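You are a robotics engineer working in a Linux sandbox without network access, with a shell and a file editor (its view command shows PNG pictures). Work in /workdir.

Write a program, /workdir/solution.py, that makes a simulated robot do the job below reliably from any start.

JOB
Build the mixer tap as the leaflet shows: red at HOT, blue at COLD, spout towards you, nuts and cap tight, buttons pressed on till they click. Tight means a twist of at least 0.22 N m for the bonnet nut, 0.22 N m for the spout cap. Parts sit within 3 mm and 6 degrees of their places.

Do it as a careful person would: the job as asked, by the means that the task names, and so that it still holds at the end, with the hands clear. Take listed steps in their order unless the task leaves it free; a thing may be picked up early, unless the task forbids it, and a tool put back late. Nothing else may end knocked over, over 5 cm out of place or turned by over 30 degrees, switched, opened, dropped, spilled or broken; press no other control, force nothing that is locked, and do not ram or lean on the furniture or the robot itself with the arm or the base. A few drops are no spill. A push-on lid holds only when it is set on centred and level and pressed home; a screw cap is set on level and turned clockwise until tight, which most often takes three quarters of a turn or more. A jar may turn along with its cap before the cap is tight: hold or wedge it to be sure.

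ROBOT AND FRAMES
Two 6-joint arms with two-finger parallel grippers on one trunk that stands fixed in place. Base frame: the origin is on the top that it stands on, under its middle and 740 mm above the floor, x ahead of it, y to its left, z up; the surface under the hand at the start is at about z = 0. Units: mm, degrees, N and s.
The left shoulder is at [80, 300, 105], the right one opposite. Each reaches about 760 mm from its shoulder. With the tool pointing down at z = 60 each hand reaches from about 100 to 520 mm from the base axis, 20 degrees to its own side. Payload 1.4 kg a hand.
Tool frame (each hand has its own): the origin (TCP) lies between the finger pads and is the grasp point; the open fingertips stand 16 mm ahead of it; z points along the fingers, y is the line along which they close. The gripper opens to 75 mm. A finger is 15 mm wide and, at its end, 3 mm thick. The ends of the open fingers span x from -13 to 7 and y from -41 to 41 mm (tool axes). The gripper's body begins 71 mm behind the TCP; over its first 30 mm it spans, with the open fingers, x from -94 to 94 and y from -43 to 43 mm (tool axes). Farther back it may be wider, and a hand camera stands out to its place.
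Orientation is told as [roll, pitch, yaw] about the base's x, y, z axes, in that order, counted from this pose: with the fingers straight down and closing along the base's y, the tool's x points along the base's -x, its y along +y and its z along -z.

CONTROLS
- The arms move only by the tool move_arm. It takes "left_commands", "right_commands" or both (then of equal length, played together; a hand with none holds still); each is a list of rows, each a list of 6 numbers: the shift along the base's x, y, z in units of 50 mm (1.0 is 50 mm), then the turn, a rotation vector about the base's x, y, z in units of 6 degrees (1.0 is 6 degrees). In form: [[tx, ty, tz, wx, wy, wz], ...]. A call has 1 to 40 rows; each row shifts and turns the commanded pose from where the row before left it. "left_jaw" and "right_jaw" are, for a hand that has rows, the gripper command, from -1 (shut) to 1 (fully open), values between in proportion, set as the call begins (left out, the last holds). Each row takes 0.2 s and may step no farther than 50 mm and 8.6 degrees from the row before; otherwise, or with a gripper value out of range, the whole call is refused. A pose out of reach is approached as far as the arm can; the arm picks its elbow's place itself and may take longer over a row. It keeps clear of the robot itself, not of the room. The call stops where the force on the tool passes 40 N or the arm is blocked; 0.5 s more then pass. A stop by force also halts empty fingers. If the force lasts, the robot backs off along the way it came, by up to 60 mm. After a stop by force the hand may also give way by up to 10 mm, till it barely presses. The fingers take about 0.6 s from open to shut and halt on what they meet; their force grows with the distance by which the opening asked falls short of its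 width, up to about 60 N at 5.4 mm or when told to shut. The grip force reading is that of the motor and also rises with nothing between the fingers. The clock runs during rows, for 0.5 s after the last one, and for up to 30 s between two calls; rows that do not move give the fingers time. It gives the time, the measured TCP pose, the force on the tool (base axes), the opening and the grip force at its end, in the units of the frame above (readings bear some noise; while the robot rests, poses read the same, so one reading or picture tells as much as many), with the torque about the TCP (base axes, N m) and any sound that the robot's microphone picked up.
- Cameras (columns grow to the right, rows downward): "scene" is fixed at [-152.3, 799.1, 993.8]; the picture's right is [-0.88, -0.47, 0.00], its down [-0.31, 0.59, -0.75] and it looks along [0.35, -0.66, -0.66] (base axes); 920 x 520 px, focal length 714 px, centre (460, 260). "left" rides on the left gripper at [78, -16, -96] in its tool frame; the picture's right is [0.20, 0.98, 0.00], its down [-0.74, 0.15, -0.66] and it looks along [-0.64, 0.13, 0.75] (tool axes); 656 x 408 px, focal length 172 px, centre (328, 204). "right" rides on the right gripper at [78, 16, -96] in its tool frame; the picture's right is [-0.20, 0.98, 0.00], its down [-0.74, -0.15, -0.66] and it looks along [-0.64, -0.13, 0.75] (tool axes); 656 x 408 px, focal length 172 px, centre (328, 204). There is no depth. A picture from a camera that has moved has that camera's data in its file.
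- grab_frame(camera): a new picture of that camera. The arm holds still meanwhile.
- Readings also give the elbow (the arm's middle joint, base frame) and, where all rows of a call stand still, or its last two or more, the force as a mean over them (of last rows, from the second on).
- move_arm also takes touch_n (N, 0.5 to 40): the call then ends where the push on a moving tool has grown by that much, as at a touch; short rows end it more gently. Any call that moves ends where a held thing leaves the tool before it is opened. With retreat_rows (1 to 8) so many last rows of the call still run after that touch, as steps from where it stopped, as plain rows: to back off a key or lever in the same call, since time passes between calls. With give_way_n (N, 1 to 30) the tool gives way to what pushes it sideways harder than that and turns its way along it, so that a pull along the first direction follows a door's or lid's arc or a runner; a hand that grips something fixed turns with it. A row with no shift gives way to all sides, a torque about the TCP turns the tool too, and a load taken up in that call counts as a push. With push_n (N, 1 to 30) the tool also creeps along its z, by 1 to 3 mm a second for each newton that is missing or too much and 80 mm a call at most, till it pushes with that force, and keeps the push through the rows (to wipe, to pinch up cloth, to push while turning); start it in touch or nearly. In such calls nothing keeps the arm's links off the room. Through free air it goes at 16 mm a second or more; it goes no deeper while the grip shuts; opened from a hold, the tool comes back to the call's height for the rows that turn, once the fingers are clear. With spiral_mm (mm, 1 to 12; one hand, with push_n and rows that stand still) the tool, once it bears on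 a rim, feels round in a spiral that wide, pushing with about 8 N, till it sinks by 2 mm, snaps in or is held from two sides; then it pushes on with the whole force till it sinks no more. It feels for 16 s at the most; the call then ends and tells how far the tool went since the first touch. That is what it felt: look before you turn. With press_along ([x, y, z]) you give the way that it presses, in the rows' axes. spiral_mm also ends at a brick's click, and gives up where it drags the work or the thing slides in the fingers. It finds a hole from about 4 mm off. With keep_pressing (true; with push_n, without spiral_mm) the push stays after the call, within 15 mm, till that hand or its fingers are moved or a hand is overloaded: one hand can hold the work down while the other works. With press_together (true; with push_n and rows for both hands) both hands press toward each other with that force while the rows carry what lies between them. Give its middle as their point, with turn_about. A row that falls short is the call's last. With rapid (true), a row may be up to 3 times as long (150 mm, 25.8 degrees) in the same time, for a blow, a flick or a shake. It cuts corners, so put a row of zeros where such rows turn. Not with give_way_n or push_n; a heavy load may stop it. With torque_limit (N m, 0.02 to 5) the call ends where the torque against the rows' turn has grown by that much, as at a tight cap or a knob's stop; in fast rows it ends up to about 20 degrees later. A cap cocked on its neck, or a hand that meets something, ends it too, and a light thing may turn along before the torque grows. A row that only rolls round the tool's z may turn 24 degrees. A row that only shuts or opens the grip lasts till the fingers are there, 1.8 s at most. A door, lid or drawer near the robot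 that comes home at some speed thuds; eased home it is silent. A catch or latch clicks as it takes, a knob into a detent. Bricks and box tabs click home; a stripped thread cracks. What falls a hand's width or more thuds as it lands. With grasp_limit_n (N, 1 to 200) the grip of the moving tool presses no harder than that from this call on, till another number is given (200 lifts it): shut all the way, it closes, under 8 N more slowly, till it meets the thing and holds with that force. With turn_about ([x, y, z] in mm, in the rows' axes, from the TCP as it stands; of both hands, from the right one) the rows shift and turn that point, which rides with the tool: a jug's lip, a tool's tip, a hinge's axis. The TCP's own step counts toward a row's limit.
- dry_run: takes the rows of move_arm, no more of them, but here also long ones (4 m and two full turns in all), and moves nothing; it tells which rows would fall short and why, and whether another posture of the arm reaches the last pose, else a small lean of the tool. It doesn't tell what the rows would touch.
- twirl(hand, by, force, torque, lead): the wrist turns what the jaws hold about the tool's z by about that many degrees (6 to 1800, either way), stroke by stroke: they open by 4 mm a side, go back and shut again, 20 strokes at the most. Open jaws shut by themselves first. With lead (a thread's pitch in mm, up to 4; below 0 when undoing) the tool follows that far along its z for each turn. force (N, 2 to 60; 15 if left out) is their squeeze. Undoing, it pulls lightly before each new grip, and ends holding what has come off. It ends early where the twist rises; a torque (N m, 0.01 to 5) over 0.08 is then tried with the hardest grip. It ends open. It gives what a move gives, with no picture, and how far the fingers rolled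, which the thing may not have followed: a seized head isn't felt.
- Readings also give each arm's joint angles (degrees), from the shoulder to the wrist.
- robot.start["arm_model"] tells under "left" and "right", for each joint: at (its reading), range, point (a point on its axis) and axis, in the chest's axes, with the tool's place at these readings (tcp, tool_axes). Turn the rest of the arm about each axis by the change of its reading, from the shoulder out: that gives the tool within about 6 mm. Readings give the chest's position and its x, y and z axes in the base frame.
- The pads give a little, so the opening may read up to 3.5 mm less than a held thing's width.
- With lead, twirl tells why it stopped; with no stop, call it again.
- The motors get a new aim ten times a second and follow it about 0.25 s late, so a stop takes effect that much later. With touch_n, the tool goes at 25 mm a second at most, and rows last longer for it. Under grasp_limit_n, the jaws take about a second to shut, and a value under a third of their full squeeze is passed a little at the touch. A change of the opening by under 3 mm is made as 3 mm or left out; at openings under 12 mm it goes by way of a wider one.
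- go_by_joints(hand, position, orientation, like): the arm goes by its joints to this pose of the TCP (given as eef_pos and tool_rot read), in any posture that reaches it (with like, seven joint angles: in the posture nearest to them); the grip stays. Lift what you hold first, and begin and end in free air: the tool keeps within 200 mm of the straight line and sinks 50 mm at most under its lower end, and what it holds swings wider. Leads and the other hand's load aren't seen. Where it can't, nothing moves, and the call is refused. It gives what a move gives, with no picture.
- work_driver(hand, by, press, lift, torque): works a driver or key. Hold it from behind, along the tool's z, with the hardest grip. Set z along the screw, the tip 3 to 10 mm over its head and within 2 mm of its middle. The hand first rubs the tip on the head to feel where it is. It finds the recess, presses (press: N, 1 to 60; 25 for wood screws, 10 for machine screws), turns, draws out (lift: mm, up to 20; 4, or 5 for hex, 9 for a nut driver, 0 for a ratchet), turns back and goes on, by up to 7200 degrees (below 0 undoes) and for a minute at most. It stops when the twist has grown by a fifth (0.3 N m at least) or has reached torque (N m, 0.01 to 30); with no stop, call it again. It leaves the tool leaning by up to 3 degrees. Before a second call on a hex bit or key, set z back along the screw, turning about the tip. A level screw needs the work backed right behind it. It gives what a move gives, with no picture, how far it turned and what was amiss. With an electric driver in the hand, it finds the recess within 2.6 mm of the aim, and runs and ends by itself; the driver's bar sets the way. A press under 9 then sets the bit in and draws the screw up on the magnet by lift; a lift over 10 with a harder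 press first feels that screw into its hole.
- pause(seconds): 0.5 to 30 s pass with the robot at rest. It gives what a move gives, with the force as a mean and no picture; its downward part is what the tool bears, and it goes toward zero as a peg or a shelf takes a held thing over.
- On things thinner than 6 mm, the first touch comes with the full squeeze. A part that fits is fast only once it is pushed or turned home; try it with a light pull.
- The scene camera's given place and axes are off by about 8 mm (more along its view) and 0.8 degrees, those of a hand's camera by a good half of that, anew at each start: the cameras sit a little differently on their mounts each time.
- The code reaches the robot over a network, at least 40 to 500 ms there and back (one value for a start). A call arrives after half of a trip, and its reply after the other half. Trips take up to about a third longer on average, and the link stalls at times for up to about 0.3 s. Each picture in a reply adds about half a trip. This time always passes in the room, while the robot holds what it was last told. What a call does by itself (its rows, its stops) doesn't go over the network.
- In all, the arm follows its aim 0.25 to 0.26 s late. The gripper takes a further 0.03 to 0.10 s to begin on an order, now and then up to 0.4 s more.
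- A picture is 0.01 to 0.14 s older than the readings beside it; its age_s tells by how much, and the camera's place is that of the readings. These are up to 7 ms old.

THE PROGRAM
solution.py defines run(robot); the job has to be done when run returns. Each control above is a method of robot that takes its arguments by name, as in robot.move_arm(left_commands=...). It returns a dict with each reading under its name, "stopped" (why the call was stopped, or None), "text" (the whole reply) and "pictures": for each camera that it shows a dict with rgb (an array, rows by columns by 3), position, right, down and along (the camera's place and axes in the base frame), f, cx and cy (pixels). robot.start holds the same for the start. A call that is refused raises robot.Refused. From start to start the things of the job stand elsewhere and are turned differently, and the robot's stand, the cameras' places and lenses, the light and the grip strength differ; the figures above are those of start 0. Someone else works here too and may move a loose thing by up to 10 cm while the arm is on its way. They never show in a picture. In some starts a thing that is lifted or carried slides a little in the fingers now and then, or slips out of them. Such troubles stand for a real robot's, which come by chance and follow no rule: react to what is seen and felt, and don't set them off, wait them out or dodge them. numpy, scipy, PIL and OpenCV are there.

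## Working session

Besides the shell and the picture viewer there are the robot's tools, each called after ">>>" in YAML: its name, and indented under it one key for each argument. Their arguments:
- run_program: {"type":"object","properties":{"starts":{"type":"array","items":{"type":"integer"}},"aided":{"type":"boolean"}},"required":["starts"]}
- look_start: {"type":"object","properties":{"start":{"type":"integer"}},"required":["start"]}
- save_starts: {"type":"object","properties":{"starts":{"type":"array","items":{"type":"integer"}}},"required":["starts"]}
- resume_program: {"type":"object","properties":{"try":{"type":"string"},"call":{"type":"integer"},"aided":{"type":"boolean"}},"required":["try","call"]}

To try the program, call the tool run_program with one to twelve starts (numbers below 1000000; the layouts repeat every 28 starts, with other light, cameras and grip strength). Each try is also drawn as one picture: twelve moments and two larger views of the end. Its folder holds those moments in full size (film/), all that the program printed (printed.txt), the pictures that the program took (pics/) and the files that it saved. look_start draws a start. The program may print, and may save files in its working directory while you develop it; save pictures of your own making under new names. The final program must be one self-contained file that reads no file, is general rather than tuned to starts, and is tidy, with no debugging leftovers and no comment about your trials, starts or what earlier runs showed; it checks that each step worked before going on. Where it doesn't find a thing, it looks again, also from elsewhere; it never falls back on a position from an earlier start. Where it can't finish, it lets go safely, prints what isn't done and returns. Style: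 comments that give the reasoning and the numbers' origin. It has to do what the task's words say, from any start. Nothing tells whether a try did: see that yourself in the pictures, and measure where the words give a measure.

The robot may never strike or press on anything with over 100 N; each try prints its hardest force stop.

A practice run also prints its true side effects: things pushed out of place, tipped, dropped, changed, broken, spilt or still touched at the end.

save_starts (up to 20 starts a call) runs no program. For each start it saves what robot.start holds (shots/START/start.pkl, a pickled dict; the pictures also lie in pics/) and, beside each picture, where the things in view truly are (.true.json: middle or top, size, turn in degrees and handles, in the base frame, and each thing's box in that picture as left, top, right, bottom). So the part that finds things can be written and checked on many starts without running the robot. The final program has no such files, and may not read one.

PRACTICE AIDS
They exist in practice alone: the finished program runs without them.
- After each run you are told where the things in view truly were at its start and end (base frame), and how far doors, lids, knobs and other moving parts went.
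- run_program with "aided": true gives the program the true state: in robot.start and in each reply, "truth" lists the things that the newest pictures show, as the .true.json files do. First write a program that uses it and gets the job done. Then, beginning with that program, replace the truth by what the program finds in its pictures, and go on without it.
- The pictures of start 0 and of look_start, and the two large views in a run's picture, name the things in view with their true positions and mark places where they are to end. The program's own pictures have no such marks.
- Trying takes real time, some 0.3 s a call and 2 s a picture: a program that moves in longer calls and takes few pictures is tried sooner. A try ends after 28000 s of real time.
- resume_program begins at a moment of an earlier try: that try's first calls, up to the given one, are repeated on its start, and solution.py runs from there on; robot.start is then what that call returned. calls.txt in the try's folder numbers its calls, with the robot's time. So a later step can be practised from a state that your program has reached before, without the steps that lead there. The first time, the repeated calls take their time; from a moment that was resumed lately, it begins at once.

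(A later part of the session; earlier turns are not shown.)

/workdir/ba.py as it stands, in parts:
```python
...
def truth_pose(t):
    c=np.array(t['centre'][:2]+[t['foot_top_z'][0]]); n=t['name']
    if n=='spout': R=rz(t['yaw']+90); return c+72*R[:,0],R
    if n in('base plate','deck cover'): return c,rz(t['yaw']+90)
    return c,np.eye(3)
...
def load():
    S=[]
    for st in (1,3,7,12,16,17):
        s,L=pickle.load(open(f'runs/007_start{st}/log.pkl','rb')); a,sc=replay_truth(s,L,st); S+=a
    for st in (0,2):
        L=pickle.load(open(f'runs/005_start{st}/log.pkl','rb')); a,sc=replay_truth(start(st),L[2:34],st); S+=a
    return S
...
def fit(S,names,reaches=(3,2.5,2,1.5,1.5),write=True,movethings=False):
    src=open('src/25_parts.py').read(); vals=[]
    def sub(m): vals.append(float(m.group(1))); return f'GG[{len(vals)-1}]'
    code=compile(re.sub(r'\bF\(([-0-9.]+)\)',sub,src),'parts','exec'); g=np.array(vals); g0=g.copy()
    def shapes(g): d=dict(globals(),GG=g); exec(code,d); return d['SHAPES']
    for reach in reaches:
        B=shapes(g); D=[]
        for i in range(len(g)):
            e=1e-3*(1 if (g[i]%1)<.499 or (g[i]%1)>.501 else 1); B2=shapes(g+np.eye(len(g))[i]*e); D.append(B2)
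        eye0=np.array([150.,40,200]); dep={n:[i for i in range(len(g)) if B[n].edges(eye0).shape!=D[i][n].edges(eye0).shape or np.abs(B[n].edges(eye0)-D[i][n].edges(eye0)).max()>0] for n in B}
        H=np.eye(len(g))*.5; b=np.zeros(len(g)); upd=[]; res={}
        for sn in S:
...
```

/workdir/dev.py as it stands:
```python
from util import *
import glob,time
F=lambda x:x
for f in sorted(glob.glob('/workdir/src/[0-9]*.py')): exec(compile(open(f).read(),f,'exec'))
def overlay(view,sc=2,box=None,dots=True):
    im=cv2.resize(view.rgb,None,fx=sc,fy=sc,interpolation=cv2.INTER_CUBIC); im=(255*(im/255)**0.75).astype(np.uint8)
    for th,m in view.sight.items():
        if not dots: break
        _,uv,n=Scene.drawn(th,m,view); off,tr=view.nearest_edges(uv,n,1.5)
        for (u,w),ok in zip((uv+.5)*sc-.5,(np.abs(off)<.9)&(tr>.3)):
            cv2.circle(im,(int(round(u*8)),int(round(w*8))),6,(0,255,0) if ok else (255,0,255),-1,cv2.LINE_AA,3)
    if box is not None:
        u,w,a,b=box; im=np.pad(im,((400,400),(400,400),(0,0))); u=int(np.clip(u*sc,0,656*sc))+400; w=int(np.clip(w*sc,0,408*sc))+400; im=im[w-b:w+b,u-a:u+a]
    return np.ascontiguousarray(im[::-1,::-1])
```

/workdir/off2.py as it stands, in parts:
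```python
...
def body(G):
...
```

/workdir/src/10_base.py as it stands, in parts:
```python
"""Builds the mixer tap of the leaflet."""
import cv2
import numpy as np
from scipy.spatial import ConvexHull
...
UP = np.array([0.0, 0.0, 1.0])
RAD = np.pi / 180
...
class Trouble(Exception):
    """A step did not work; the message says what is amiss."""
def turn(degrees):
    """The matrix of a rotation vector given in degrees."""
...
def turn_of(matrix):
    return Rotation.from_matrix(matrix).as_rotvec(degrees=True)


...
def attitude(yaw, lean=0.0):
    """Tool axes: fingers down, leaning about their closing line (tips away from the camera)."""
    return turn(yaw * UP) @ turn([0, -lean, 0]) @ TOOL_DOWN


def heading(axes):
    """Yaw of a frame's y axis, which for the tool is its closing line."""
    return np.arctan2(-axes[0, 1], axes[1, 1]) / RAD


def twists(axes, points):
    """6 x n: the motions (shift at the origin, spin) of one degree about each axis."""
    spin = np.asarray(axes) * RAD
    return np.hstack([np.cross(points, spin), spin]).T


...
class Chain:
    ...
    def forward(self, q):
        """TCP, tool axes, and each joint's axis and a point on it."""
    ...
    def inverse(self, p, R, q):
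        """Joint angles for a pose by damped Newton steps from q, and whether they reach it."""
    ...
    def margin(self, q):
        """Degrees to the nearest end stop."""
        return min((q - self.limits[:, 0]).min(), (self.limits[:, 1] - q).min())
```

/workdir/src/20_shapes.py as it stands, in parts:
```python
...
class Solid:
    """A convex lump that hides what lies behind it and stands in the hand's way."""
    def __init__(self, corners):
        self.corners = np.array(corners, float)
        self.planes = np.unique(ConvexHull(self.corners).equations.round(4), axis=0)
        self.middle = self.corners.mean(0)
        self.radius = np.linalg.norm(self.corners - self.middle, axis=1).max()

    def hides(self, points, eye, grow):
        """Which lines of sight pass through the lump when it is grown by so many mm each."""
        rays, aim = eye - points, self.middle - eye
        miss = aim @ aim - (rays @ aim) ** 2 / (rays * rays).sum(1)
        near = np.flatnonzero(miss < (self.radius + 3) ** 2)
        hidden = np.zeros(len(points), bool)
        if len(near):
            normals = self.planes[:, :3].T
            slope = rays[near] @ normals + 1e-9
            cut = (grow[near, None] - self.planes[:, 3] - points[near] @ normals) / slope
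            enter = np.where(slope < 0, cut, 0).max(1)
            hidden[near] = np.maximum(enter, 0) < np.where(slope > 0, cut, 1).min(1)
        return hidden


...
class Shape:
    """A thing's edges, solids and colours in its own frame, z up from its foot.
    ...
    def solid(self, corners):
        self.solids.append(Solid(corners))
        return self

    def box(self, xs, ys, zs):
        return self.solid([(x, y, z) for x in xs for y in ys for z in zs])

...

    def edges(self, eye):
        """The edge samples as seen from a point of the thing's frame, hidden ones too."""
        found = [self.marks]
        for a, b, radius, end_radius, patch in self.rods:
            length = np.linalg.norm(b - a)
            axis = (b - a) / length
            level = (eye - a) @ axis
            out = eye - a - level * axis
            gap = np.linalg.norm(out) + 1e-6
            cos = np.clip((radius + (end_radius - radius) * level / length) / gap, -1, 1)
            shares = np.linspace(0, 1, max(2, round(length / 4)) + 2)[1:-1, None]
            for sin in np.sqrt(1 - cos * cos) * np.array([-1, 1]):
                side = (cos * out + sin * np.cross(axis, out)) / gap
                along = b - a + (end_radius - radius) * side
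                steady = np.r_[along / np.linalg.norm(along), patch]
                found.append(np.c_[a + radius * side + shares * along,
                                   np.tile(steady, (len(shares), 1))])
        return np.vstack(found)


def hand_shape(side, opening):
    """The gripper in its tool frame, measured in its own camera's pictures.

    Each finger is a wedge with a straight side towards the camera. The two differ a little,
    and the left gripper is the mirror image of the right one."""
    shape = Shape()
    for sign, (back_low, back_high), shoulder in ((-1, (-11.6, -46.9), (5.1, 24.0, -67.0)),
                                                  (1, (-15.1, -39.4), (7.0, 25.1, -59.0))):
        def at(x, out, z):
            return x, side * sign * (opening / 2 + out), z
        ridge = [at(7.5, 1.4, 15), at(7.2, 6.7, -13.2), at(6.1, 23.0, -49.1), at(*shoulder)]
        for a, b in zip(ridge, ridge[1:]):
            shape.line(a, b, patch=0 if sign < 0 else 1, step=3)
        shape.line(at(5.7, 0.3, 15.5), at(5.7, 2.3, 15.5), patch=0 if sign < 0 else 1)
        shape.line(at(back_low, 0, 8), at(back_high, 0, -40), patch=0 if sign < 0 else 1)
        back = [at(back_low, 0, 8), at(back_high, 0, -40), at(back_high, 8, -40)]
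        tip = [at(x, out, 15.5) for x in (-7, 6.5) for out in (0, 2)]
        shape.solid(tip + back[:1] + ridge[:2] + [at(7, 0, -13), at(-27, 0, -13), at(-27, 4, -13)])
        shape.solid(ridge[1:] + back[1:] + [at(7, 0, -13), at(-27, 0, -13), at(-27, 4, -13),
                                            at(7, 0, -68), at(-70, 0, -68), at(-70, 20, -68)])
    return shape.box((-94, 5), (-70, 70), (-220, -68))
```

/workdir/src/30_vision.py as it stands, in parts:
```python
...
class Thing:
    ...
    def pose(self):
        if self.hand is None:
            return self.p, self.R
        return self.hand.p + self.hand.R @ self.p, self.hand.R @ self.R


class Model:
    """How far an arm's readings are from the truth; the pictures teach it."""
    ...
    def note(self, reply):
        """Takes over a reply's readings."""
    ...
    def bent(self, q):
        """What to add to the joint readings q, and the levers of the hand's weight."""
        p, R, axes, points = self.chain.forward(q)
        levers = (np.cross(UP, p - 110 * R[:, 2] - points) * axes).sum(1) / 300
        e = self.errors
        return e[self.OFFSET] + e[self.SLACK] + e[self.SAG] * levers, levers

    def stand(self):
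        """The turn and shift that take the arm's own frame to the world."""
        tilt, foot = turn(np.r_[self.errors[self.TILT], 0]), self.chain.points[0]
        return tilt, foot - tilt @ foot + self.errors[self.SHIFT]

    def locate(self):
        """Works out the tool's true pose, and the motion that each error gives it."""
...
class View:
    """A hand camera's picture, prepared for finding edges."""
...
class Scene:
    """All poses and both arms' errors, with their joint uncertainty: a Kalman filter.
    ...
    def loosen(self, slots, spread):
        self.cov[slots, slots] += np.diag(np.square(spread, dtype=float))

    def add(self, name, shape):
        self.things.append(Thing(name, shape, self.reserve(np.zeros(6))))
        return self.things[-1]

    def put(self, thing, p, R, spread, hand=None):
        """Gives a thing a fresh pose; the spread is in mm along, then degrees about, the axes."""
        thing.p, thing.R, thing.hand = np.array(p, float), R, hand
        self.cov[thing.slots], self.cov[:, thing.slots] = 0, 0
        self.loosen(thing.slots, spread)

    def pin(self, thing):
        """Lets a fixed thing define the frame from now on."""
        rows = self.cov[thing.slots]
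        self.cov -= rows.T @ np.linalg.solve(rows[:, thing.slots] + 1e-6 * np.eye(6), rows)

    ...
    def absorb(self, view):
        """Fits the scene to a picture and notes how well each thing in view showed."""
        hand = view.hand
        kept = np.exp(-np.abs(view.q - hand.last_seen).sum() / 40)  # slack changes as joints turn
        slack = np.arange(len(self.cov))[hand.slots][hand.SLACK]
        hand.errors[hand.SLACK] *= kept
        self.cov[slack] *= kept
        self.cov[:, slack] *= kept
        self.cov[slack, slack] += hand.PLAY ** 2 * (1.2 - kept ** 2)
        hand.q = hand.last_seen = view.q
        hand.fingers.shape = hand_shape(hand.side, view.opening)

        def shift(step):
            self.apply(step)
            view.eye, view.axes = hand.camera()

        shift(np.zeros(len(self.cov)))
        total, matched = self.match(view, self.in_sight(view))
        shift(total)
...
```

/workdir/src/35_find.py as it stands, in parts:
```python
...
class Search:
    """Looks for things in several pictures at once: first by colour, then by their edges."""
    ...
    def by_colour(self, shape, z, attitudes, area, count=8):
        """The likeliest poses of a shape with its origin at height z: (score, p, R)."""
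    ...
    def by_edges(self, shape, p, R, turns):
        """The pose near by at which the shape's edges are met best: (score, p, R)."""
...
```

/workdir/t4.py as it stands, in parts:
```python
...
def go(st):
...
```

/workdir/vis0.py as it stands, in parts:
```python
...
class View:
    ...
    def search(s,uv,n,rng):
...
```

View /workdir/v/a.png

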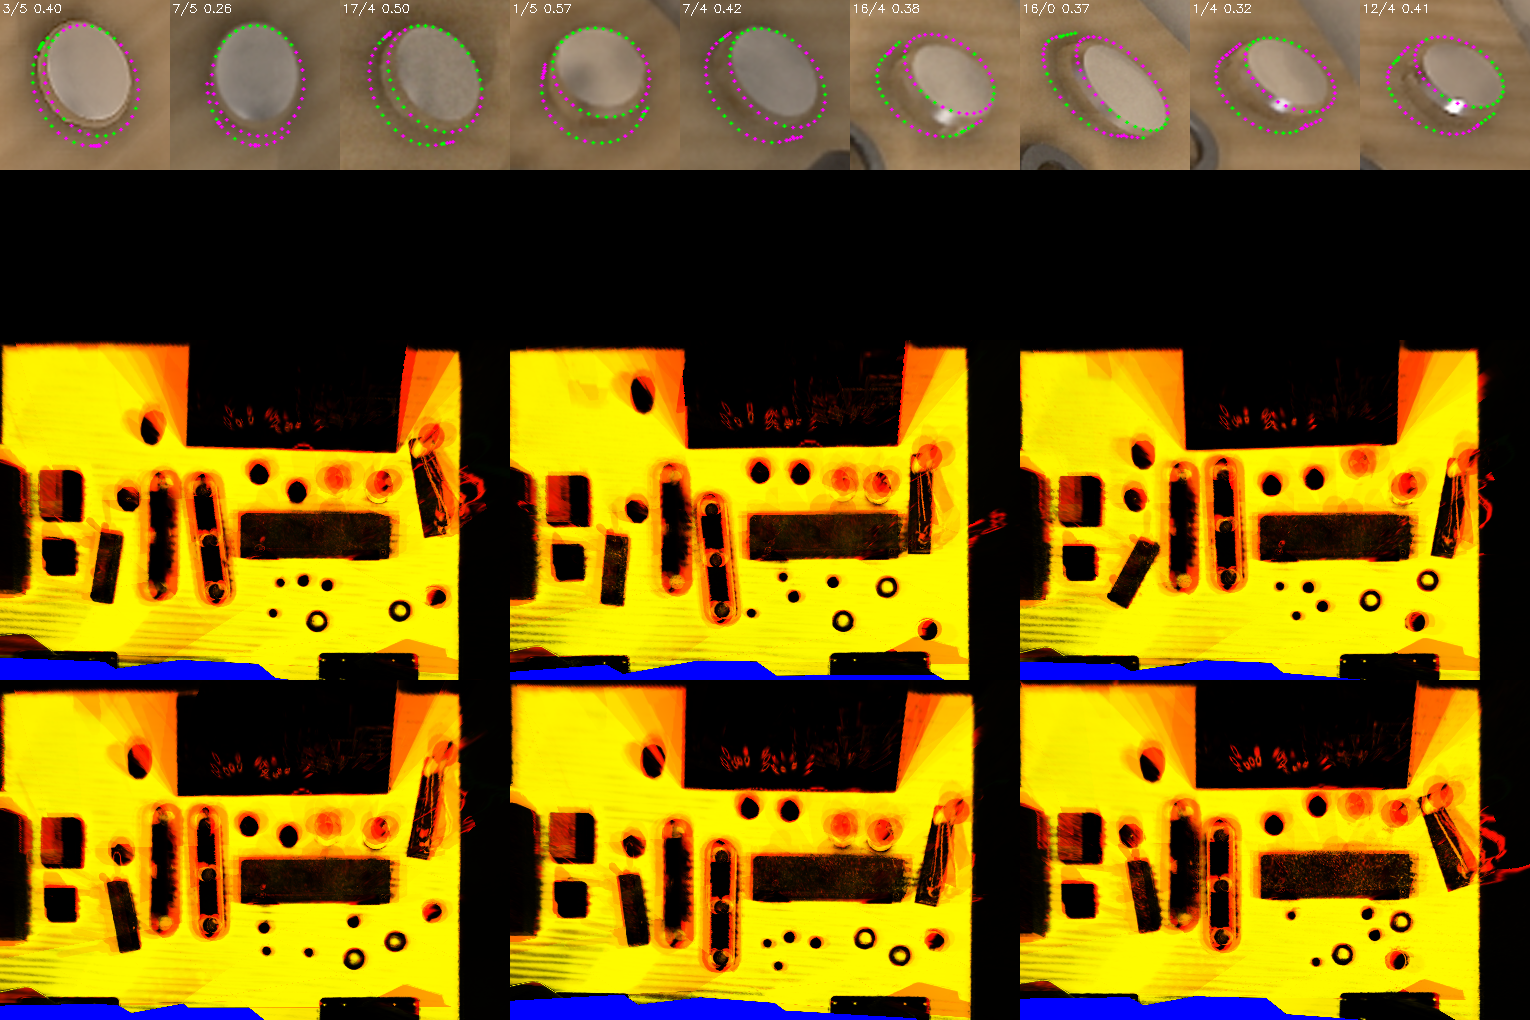

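```bash
cd /workdir && export OMP_NUM_THREADS=1 OPENBLAS_NUM_THREADS=1
cat > t5.py <<'E'
from t4 import *
import io,contextlib
A=[]
for st in (1,3,12,17):
    with contextlib.redirect_stdout(io.StringIO()): sc,V,se=go(st)
    for v in V: sc.absorb(v)
    cap=[t for t in sc.things if t.name=='spout cap'][0]; A.append((se,cap.p.copy())); cap.p=None
for h in (17,19,21,23,25):
    print(h,[round(np.mean([se.by_edges(Shape().rim(r,h),p,np.eye(3),False)[0] for se,p in A]),2) for r in (15.5,16,16.5,17,17.5,18,18.5,19)])
E
python3 t5.py; cat > t1.py <<'E'
from dev import *
np.set_printoptions(precision=2)
poses=[((330,-200,155),0,5),((330,-90,155),45,8),((400,-20,150),25,25),((220,-60,150),20,0),((190,-220,150),10,0),((210,-370,150),-20,0),((340,-370,150),-15,5),((450,-340,150),-10,20),((430,-190,155),10,20)]
for st in (1,3,7,12,16,17):
    s,L=pickle.load(open(f'runs/007_start{st}/log.pkl','rb')); h=Model(Scene(),s,'right'); last=None; G=[];D=[];Q=[]
    for (p,y,le),l in zip(poses,L):
        h.note(l['r']); q=h.q; qc,ok=h.chain.inverse(np.array(p,float),attitude(y,le),q); v=View(h,l['pic'])
        if last is not None: G.append(qc-q); D.append(np.tanh(q-last)); Q.append(v.q-q)
        last=q
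    G,D=np.array(G),np.array(D); o=[]
    for j in range(6):
        A=np.c_[np.ones(8),D[:,j]]; x=np.linalg.lstsq(A,G[:,j])[0]; o.append((*x,np.std(G[:,j]-A@x)))
    print(st,'bias',np.array(o)[:,0],'band',np.array(o)[:,1],'res',np.array(o)[:,2],'creep',np.std(Q,0))
E
python3 t1.py
```

```text
17 [0.41, 0.46, 0.52, 0.63, 0.74, 0.79, 0.78, 0.73]
19 [0.42, 0.47, 0.54, 0.69, 0.78, 0.81, 0.8, 0.73]
21 [0.43, 0.48, 0.57, 0.7, 0.78, 0.8, 0.76, 0.69]
23 [0.43, 0.49, 0.58, 0.66, 0.73, 0.73, 0.7, 0.65]
25 [0.43, 0.48, 0.54, 0.59, 0.62, 0.64, 0.62, 0.6]
1 bias [-0.03 -0.03  0.01  0.04 -0.09 -0.03] band [ 0.02 -0.01 -0.37  0.61  0.53  0.57] res [0.18 0.18 0.31 0.32 0.24 0.19] creep [0.08 0.08 0.12 0.07 0.04 0.08]
3 bias [ 0.26  0.01 -0.26  0.24 -0.04  0.16] band [-0.18 -0.06 -0.22  0.36  0.42  0.45] res [0.2  0.32 0.39 0.42 0.23 0.24] creep [0.08 0.07 0.1  0.09 0.06 0.08]
7 bias [-0.13  0.11 -0.2   0.22 -0.04 -0.05] band [0.13 0.33 0.54 0.2  0.65 0.47] res [0.12 0.3  0.36 0.27 0.31 0.16] creep [0.06 0.06 0.12 0.08 0.03 0.06]
12 bias [ 0.06  0.04  0.12 -0.15  0.04  0.14] band [ 0.2  -0.08 -0.24  0.34  0.48  0.45] res [0.29 0.33 0.41 0.4  0.32 0.28] creep [0.1  0.05 0.11 0.08 0.04 0.11]
16 bias [ 0.11  0.4  -0.43  0.13  0.    0.06] band [-0.15 -0.2  -0.37  0.52  0.45  0.48] res [0.3  0.31 0.31 0.41 0.18 0.33] creep [0.11 0.1  0.14 0.08 0.06 0.11]
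17 bias [-0.08  0.01  0.   -0.02 -0.15  0.03] band [ 0.04  0.07 -0.01  0.35  0.62  0.53] res [0.11 0.22 0.27 0.25 0.16 0.1 ] creep [0.03 0.14 0.19 0.06 0.04 0.03]
```

```bash
cd /workdir && sed -i 's/"spout cap": round_shape.*/"spout cap": round_shape("pale", F(19.8), 20, F(18.0)),/' src/25_parts.py && cat > t5.py <<'E'
from ba import *
import json
for i in range(28):
    T={}
    for f in glob.glob(f'shots/{i}/pics/*.true.json'):
        d=json.load(open(f)); d=d if isinstance(d,list) else d.get('things',d)
        for t in d: T[t['name'],tuple(t['centre'])]=t
    o=[]
    for t in T.values():
        if t['name']=='spout': p,R=truth_pose(t); o.append(f'hub {p[0]:.0f},{p[1]:.0f} h{heading(R):.0f}')
        if 'cap' in t['name']: o.append(f"cap {t['centre']} {t['size']}")
    print(i,*o,end=' | ')
E
python3 t5.py
```

```text
0 hub 554,-394 h1 | 1 hub 494,-401 h10 | 2 hub 482,-409 h-8 | 3 hub 459,-386 h-2 | 4 hub 452,-437 h1 | 5 hub 480,-410 h-0 | 6 hub 459,-398 h12 | 7 hub 452,-436 h-11 | 8 hub 518,-381 h1 | 9 hub 506,-424 h-11 | 10 hub 468,-421 h6 | 11 hub 461,-436 h-1 | 12 hub 539,-424 h-10 | 13 hub 477,-385 h19 | 14 hub 455,-415 h-1 | 15 hub 519,-390 h14 | 16 hub 444,-419 h-11 | 17 hub 462,-385 h18 | 18 hub 475,-435 h-5 | 19 hub 538,-404 h6 | 20 hub 483,-379 h-1 | 21 hub 469,-408 h-4 | 22 hub 482,-403 h-1 | 23 hub 436,-387 h-0 | 24 hub 510,-408 h-4 | 25 hub 473,-420 h-12 | 26 hub 448,-433 h-0 | 27 hub 507,-430 h-3 | 
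```

```bash
cd /workdir && python3 - <<'E'
s=open('src/20_shapes.py').read()
s=s.replace('''        self.planes = np.unique(ConvexHull(self.corners).equations.round(4), axis=0)
''','''        self.hull = ConvexHull(self.corners)
        self.planes = np.unique(self.hull.equations.round(4), axis=0)
''')
s=s.replace('''    def hides(self''','''    def surface(self, step=7):
        """Points all over the lump, about so many mm apart."""
        points = []
        for triangle in self.corners[self.hull.simplices]:
            n = int(np.ptp(triangle, axis=0).max() / step * 1.5) + 1
            shares = [(i, j, n - i - j) for i in range(n + 1) for j in range(n + 1 - i)]
            points.append(np.array(shares) @ triangle / n)
        points = np.vstack(points)
        kept = np.unique(np.floor(points / step), axis=0, return_index=True)[1]
        return np.vstack([self.corners, points[kept]])

    def hides(self''')
s=s.replace('''    def edges(self, eye):''','''    @cached_property
    def cloud(self):
        return np.vstack([solid.surface(7 if solid.radius < 80 else 12) for solid in self.solids])

    def edges(self, eye):''')
s=s.replace("def hand_shape(side","@lru_cache(None)\ndef hand_shape(side").replace("shape.box((-94, 5), (-70, 70), (-220, -68))","shape.box((-94, 8), (-46, 46), (-200, -69))")
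open('src/20_shapes.py','w').write(s)
s=open('src/30_vision.py').read()
s=s.replace("hand_shape(hand.side, view.opening)","hand_shape(hand.side, round(view.opening, 1))")
open('src/30_vision.py','w').write(s)
s=open('src/10_base.py').read()
s=s.replace('import cv2\n','from functools import cached_property, lru_cache\n\nimport cv2\n')
s=s.replace('''def twists(''','''def wrapped(degrees):
    return (degrees + 180) % 360 - 180


def twists(''')
open('src/10_base.py','w').write(s)
E
cat > src/40_room.py <<'E'


# ---------------------------------------------------------------------------- obstacles

def outline(points):
    """The cells' polygon under some points, as OpenCV draws it with four fraction bits."""
    return cv2.convexHull(((points[:, :2] - CORNER) / CELL * 16)[:, ::-1].round().astype(np.int32))


def disc(radius):
    cells = np.arange(-int(radius / CELL), int(radius / CELL) + 1) * CELL
    return (np.hypot(*np.meshgrid(cells, cells)) <= radius + 0.5).astype(np.uint8)


def relief(things, ground=None, apart_from=None):
    """The height of the things' tops over each cell, but for solids near an upright axis."""
    heights = np.zeros(GRID.shape[:2], np.float32) if ground is None else ground.copy()
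    lumps = [solid.corners @ thing.R.T + thing.p for thing in things for solid in thing.shape.solids]
    drawn = np.zeros_like(heights)
    for corners in sorted(lumps, key=lambda corners: corners[:, 2].max()):
        if apart_from is None or np.linalg.norm(corners[:, :2] - apart_from[:2], axis=1).max() > 33:
            cv2.fillConvexPoly(drawn, outline(corners), float(corners[:, 2].max()), shift=4)
    return np.maximum(heights, drawn)


def furniture(search, things):
    """Heights of all that is not a part: wherever no picture shows the table's wood."""
    looks = list(search.looks("wood", 0))
    seen = sum(weight > 0.03 for _, weight in looks)
    wood = np.max([share * (weight > 0.03) for share, weight in looks], 0) > 0.4
    wood = cv2.morphologyEx(wood.astype(np.uint8), cv2.MORPH_CLOSE, disc(3)) > 0
    parts = cv2.dilate(relief(things), disc(14)) > 0
    other = cv2.morphologyEx((~wood & ~parts & (seen > 0)).astype(np.uint8), cv2.MORPH_OPEN, disc(5))
    heights = 40 * other.astype(np.float32)  # the pads and plates that lie about are lower
    # Walls stand 10 mm beyond the table's right and back edges.
    right = YS[np.argmax(wood[(XS > 130) & (XS < 480)].mean(0) > 0.4)]
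    back = XS[::-1][np.argmax(wood[::-1, (YS > 130) & (YS < 330)].mean(1) > 0.4)]
    heights[(GRID[..., 0] > back) | (GRID[..., 1] < right)] = 0
    heights[(GRID[..., 0] > back + 10) | (GRID[..., 1] < right - 10)] = 900
    # The leaflet covers the table from its foot to the back, and leans back by 0.64 mm a mm.
    covered = ~wood[(XS > back - 90) & (XS < back - 30)]
    span = cv2.morphologyEx((covered.mean(0) > 0.8).astype(np.uint8), cv2.MORPH_OPEN, np.ones((80, 1)))
    span = (span.ravel() > 0) & (YS > right) & (YS < 250)
    if span.any():
        foot = XS[::-1][np.argmax(wood[::-1, span].mean(1) > 0.5)]
        slope = np.clip(8 + (XS - foot) / 0.64, 0, 270) * (XS > foot)
        heights[:, span] = np.maximum(heights[:, span] * (XS <= foot)[:, None], slope[:, None])
    for y in (300, -300):  # the arms' own bases
        heights[np.linalg.norm(GRID - (60, y), axis=2) < 42] = 130
    return heights


class Obstacles:
    """A height map, grown by several margins, that clouds of points are tried against."""
    MARGINS = (0, 2, 5, 9, 15)

    def __init__(self, heights):
        self.heights = heights
        grown = [cv2.dilate(heights, disc(margin)) for margin in self.MARGINS]
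        self.grown = np.array([np.where(h > 0, h + margin * 0.7, -50) for h, margin in zip(grown, self.MARGINS)])

    def lifts(self, points):
        """For each margin: how far the points would have to rise to keep it."""
        cells = np.clip(((points[:, :2] - CORNER) / CELL).round().astype(int), 0, (len(XS) - 1, len(YS) - 1))
        return (self.grown[:, cells[:, 0], cells[:, 1]] - points[:, 2]).max(1)

    def clearance(self, points):
        """The widest margin that the points keep, or -1 if they touch something."""
        return max([-1] + [m for m, lift in zip(self.MARGINS, self.lifts(points)) if lift <= 0])
E
cat > src/50_arm.py <<'E'


# ---------------------------------------------------------------------------- moving

@lru_cache(None)
def hand_cloud(side, opening):
    camera = Solid([(x, side * y, z) for x in (55, 95) for y in (-8, 40) for z in (-140, -76)])
    return np.vstack([hand_shape(side, opening).cloud, camera.surface(10)])


class Arm(Model):
    """Moves the tool to true poses: the model turns them into the readings to aim for."""
    # Degrees by which friction leaves each joint short of its aim.
    FRICTION = np.array([0.1, 0.1, 0.1, 0.4, 0.5, 0.45])

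    def __init__(self, robot, scene, name):
        super().__init__(scene, robot.start, name)
        self.robot, self.scene = robot, scene
        self.order = self.read  # the pose last commanded; rows are steps from it
        self.load = None
        self.reply = robot.start

    def bearing(self, p):
        x, y, _ = p - self.chain.points[0]
        return np.arctan2(y, x) / RAD

    def joints_for(self, p, R, margin=1.0):
        """The joint readings at which the tool truly has this pose; None if out of reach."""
        tilt, shift = self.stand()
        bearing = self.bearing(p)
        seed = np.array([bearing, 20, 75, 65, 90, wrapped(bearing - heading(R))])
        q, reached = self.chain.inverse(tilt.T @ (p - shift), tilt.T @ R, seed)
        q = q - self.bent(q - self.bent(q)[0])[0]
        return q if reached and self.chain.margin(q) > margin and q[2] > 15 else None

    def cloud(self, opening=None):
        """Points of the hand and of what it holds, in the tool frame."""
        points = hand_cloud(self.side, 2 * np.ceil((self.opening if opening is None else opening) / 2))
        if self.load is None:
            return points
        return np.vstack([points, self.load.shape.cloud @ self.load.R.T + self.load.p])

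    def call(self, control, **arguments):
        self.reply = getattr(self.robot, control)(**arguments)
        self.note(self.reply)
        return self.reply

    def send(self, poses, rest=2, opening=None, **options):
        """Commands a list of poses, one a row, then rests for some rows; tells what stopped it."""
        rows, (p, R) = [], self.order
        for next_p, next_R in poses:
            step = np.r_[(next_p - p) / 50, turn_of(next_R @ R.T) / 6]
            count = int(max(np.linalg.norm(step[:3]), np.linalg.norm(step[3:]) * 6 / 8.4) / 0.98) + 1
            rows += [(step / count).tolist()] * count
            p, R = next_p, next_R
        rows += [[0.0] * 6] * rest
        if opening is not None:
            options[self.name + "_jaw"] = float(np.clip(opening / 37.5 - 1, -1, 1))
        for first in range(0, len(rows), 40):
            reply = self.call("move_arm", **{self.name + "_commands": rows[first:first + 40]}, **options)
            if reply["stopped"] or "out of reach" in reply["text"]:
                self.order = self.read
                return reply["stopped"] or "out of reach"
        self.order = p, R
        return None

    def follow(self, poses, rest=2, **options):
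        """Goes through true poses, leading each joint by its friction."""
        last, orders = self.q, []
        for p, R in poses:
            q = self.joints_for(p, R, margin=-2)
            if q is None:
                raise Trouble(f"the {self.name} hand cannot reach {p.round()}")
            if np.abs(q - last).max() > 1e-6 or not orders:
                lead = self.FRICTION * np.tanh((q - last) / 0.15)
            ordered = np.clip(q + lead, *(self.chain.limits + (0.3, -0.3)).T)
            orders.append(self.chain.forward(ordered)[:2])
            last = q
        return self.send(orders, rest, **options)

    def line(self, p, R, step, start=None):
        """Poses on the straight way to a pose, step mm or a quarter as many degrees apart."""
        p0, R0 = start or (self.p, self.R)
        spin = turn_of(R @ R0.T)
        count = int(max(np.linalg.norm(p - p0), 4 * np.linalg.norm(spin)) / step) + 1
        return [(p0 + (p - p0) * k / count, turn(spin * k / count) @ R0) for k in range(1, count + 1)]

    def route(self, p, R, obstacles, opening=None):
        """Up, across just above the obstacles, and down to a pose. Where the wrist cannot
        point down at that height, the hand leans outwards."""
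        cloud = self.cloud(max(self.opening, opening or 0))
        yaws = [self.bearing(at) + wrapped(heading(axes) - self.bearing(at))
                for at, axes in ((self.p, self.R), (p, R))]
        first, last = turn(-yaws[0] * UP) @ self.R, turn(-yaws[1] * UP) @ R
        spin = turn_of(last @ first.T)
        length = max(np.linalg.norm((p - self.p)[:2]), 4 * abs(yaws[1] - yaws[0]), 4 * np.linalg.norm(spin))
        shares = np.linspace(0, 1, int(length / 14) + 2)
        places = self.p + (p - self.p) * shares[:, None]
        levels = [turn((yaws[0] + (yaws[1] - yaws[0]) * s) * UP) @ turn(spin * s) @ first for s in shares]
        leans = np.zeros(len(shares))
        for _ in range(14):
            axes = [turn(-lean * (turn(self.bearing(at) * UP)[:, 1])) @ level
                    for at, level, lean in zip(places, levels, leans)]
            needs = []
            for at, tool in zip(places, axes):
                points = cloud @ tool.T + at
                lifts = obstacles.lifts(points)
                # Beside a wall, height is no help: there the widest margin that is kept has to do.
                lift = max([l for l in lifts if l < 200], default=None)
                if lift is None:
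                    raise Trouble(f"a wall is in the {self.name} hand's way")
                needs.append(at[2] + max(lift, 12 - points[:, 2].min()))
            needs = cv2.dilate(np.array(needs), np.ones((3, 1))).ravel()
            needs[0], needs[-1] = max(needs[0], self.p[2]), max(needs[-1], p[2])
            tops = np.minimum(np.maximum.accumulate(needs), np.maximum.accumulate(needs[::-1])[::-1])
            poses = [(np.r_[at[:2], top], tool) for at, top, tool in zip(places, tops, axes)]
            short = np.array([self.joints_for(*pose, margin=0.5) is None for pose in poses])
            if not short.any():
                poses = poses[2:-1:2] + poses[-1:] if len(poses) > 2 else poses[-1:]
                rise = self.line(np.r_[self.p[:2], tops[0]], axes[0], 25)
                return rise + rise[-1:] + poses + poses[-1:] + self.line(p, R, 20, poses[-1])
            leans = leans + 4 * short
            leans = np.max([leans - 3 * np.abs(np.arange(len(leans)) - k)[k] for k in (0,)], 0)
            leans = np.max(leans - 3 * np.abs(np.subtract.outer(*[np.arange(len(leans))] * 2)), 1)
        raise Trouble(f"the {self.name} hand finds no way to {p.round()}")

    def look(self):
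        view = View(self, self.robot.grab_frame(camera=self.name)["pictures"][self.name])
        self.scene.absorb(view)
        return view
E
sed -i '/for k in (0,)\], 0)/d' src/50_arm.py
cat > hook.py <<'E'


# ---- development hook (not part of the final program)
import pickle, time as _time
F_LOG = open("log.txt", "w", buffering=1)
np.set_printoptions(suppress=True, precision=2, linewidth=200, legacy="1.25")
def log(*a): print(*a, file=F_LOG)
E
cat > build.py <<'E'
import glob,re,sys
s=''.join(open(f).read() for f in sorted(glob.glob('/workdir/src/[0-9]*.py')))
s=re.sub(r'\bF\(([-0-9.]+)\)',r'\1',s)
for f in sys.argv[1:]: s+=open(f).read()
compile(s,'solution.py','exec'); open('/workdir/solution.py','w').write(s)
E
cat > ex5.py <<'E'
def run(robot):
    sc=Scene(); a=Arm(robot,sc,'right'); body=sc.add('body',SHAPES['body']); rec=[]
    def go(p,y,l): a.follow(a.line(np.array(p,float),attitude(y,l),30),3)
    go((380,-280,150),0,5); go((330,-200,155),0,5); v=a.look()
    c=Search(sc,[v]).by_colour(body.shape,0,[turn(k*UP) for k in range(-30,31,3)],1.0)
    sc.put(body,*c[0][1:],(25,25,0,0,0,6)); sc.absorb(v)
    for p in [((330,-90,155),45,8),((220,-60,150),20,0),((210,-370,150),-20,0),((340,-370,150),-15,5),((330,-140,145),0,0)]: go(*p); a.look()
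    sc.pin(body); rng=np.random.default_rng(1); a.send([],3,opening=0)
    P0=body.p+(0,50,112); R=attitude(0,0)
    def note(tag,qt): rec.append((tag,qt,a.chain.inverse(*a.order,a.q)[0],a.q,a.reply['t'],a.force))
    for mode in ('ff','plain','dither'):
        for i in range(8):
            p=P0+rng.normal(size=3)*(1.5,1.5,1)+(0,0,10*(i%2)); errs=[]
            for k in range(3):
                qt=a.joints_for(p,R)
                if mode=='ff': a.follow([(p,R)],2)
                elif mode=='plain': a.send([a.chain.forward(qt)[:2]],2)
                else: a.send([a.chain.forward(qt+s*a.FRICTION)[:2] for s in (2,-1.6,1.3,-1,.7,-.4,0)],1)
                note(mode,qt); errs.append(a.p-p)
            a.call('pause',seconds=1); note('wait',qt)
            log(mode,*errs,a.p-p)
    p=body.p+(0,50,BOARD+15.5+10); a.follow(a.line(p,R,15),2); a.look()
    for d in (5,2,0,-2,-4,-7,-10,-14,-18,-10,-4,0,5):
        p=body.p+(0,50,BOARD+15.5+d); s=a.follow([(p,R)],3); note('press',None); b=a.p.copy(); e=a.errors.copy(); cov=sc.cov.copy()
        sc.loosen(slice(a.slots.start+6,a.slots.start+12),[.5,1,1,1.5,1.5,1]); a.look(); c=a.p.copy(); sl=a.errors[6:12]-e[6:12]; a.errors[:]=e; sc.cov=cov; a.locate()
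        log('press',d,s,'read',b-p+(0,0,d),'seen',c-p+(0,0,d),'F',a.force,a.reply['right_ft_torque'],'slack',sl)
    for n in (5,10,20):
        a.follow([(body.p+(0,50,BOARD+15.5+3),R)],2); t0=a.reply['t']; a.send([],6,push_n=n); log('push',n,a.p-body.p-(0,50,BOARD+15.5),a.force,a.reply['t']-t0,a.reply['stopped'],a.reply['text'][:300]); 
        a.send([],3); log(' after',a.p-body.p-(0,50,BOARD+15.5),a.force); a.order=a.read
    a.follow([(body.p+(0,50,BOARD+15.5+8),R)],2); log(a.p-body.p-(0,50,BOARD+15.5+8))
    s=a.follow(a.line(body.p+(0,50,BOARD+15.5-15),R,4),0,touch_n=4); log('touch',s,a.p-body.p-(0,50,BOARD+15.5),a.force,a.reply['text'][:400])
    a.follow(a.line(P0,R,20),2); log(a.p-P0)
    pickle.dump(rec,open('rec.pkl','wb'))
E
python3 build.py hook.py ex5.py
```

```text
(no output)
```

>>> run_program:
  starts: [1,7]

```text
start 1: the program ran to its end; ended at 238 s after 150 calls; force stops 0; side effects: none; picture: runs/008_start1/film.png
truly, at the start (base frame, mm): base plate middle [318.0, 114.0, 17.0], turned 0.0 degrees; deck cover middle [315.0, 19.0, 8.0], turned 8.0 degrees; valve seat middle [172.0, -108.0, 5.0], turned -110.0 degrees; hot cartridge middle [211.0, 229.0, 39.0], turned -99.0 degrees; bell cover middle [426.0, -231.0, 17.0], turned -81.0 degrees; tap knob middle [393.0, 181.0, 12.0], turned -92.0 degrees; bearing ring middle [157.0, -196.0, 4.0], turned -58.0 degrees; valve seat middle [233.0, -123.0, 5.0], turned -88.0 degrees; cold cartridge middle [309.0, 214.0, 39.0], turned -99.0 degrees; bell cover middle [420.0, -318.0, 17.0], turned -82.0 degrees; tap knob middle [525.0, 136.0, 12.0], turned -109.0 degrees; bearing ring middle [179.0, -360.0, 4.0], turned -92.0 degrees; spout middle [423.0, -414.0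, 40.0], turned -80.0 degrees; bonnet nut middle [447.0, -79.0, 7.0], turned -121.0 degrees; hot button middle [238.0, -170.0, 6.0], turned -89.0 degrees; bonnet nut middle [414.0, -154.0, 7.0], turned -65.0 degrees
truly, at the end (base frame, mm): base plate middle [318.0, 114.0, 17.0], turned 0.0 degrees; deck cover middle [315.0, 19.0, 8.0], turned 8.0 degrees; valve seat middle [172.0, -108.0, 5.0], turned -110.0 degrees; hot cartridge middle [211.0, 229.0, 39.0], turned -99.0 degrees; bell cover middle [426.0, -231.0, 17.0], turned -81.0 degrees; tap knob middle [393.0, 181.0, 12.0], turned -92.0 degrees; bearing ring middle [157.0, -196.0, 4.0], turned -58.0 degrees; valve seat middle [233.0, -123.0, 5.0], turned -88.0 degrees; cold cartridge middle [309.0, 214.0, 39.0], turned -99.0 degrees; bell cover middle [420.0, -318.0, 17.0], turned -82.0 degrees; tap knob middle [525.0, 136.0, 12.0], turned -109.0 degrees; bearing ring middle [179.0, -360.0, 4.0], turned -92.0 degrees; spout middle [423.0, -414.0, 40.0], turned -80.0 degrees; bonnet nut middle [447.0, -79.0, 7.0], turned -121.0 degrees; hot button middle [238.0, -170.0, 6.0], turned -89.0 degrees; bonnet nut middle [414.0, -154.0, 7.0], turned -65.0 degrees

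start 7: the program ran to its end; ended at 206 s after 150 calls; force stops 0; side effects: none; picture: runs/008_start7/film.png
truly, at the start (base frame, mm): base plate middle [343.0, 113.0, 17.0], turned 0.0 degrees; deck cover middle [349.0, 25.0, 8.0], turned 2.0 degrees; valve seat middle [171.0, -114.0, 5.0], turned -74.0 degrees; hot cartridge middle [213.0, 233.0, 39.0], turned -119.0 degrees; bell cover middle [456.0, -241.0, 17.0], turned -87.0 degrees; tap knob middle [401.0, 204.0, 12.0], turned -107.0 degrees; bearing ring middle [201.0, -262.0, 4.0], turned -90.0 degrees; valve seat middle [230.0, -82.0, 5.0], turned -101.0 degrees; cold cartridge middle [300.0, 185.0, 39.0], turned -119.0 degrees; bell cover middle [417.0, -328.0, 17.0], turned -94.0 degrees; tap knob middle [484.0, 189.0, 12.0], turned -87.0 degrees; bearing ring middle [240.0, -376.0, 4.0], turned -76.0 degrees; diverter middle [257.0, 209.0, 21.0], turned -119.0 degrees; spout middle [381.0, -422.0, 40.0], turned -101.0 degrees; bonnet nut middle [430.0, -67.0, 7.0], turned -85.0 degrees; hot button middle [190.0, -167.0, 6.0], turned -91.0 degrees
truly, at the end (base frame, mm): base plate middle [343.0, 113.0, 17.0], turned 0.0 degrees; deck cover middle [349.0, 25.0, 8.0], turned 2.0 degrees; valve seat middle [171.0, -114.0, 5.0], turned -74.0 degrees; hot cartridge middle [213.0, 233.0, 39.0], turned -119.0 degrees; bell cover middle [456.0, -241.0, 17.0], turned -87.0 degrees; tap knob middle [401.0, 204.0, 12.0], turned -107.0 degrees; bearing ring middle [201.0, -262.0, 4.0], turned -90.0 degrees; valve seat middle [230.0, -82.0, 5.0], turned -101.0 degrees; cold cartridge middle [300.0, 185.0, 39.0], turned -119.0 degrees; bell cover middle [417.0, -328.0,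 17.0], turned -94.0 degrees; tap knob middle [484.0, 189.0, 12.0], turned -87.0 degrees; bearing ring middle [240.0, -376.0, 4.0], turned -76.0 degrees; diverter middle [257.0, 209.0, 21.0], turned -119.0 degrees; spout middle [381.0, -422.0, 40.0], turned -101.0 degrees; bonnet nut middle [430.0, -67.0, 7.0], turned -85.0 degrees; hot button middle [190.0, -167.0, 6.0], turned -91.0 degrees
```

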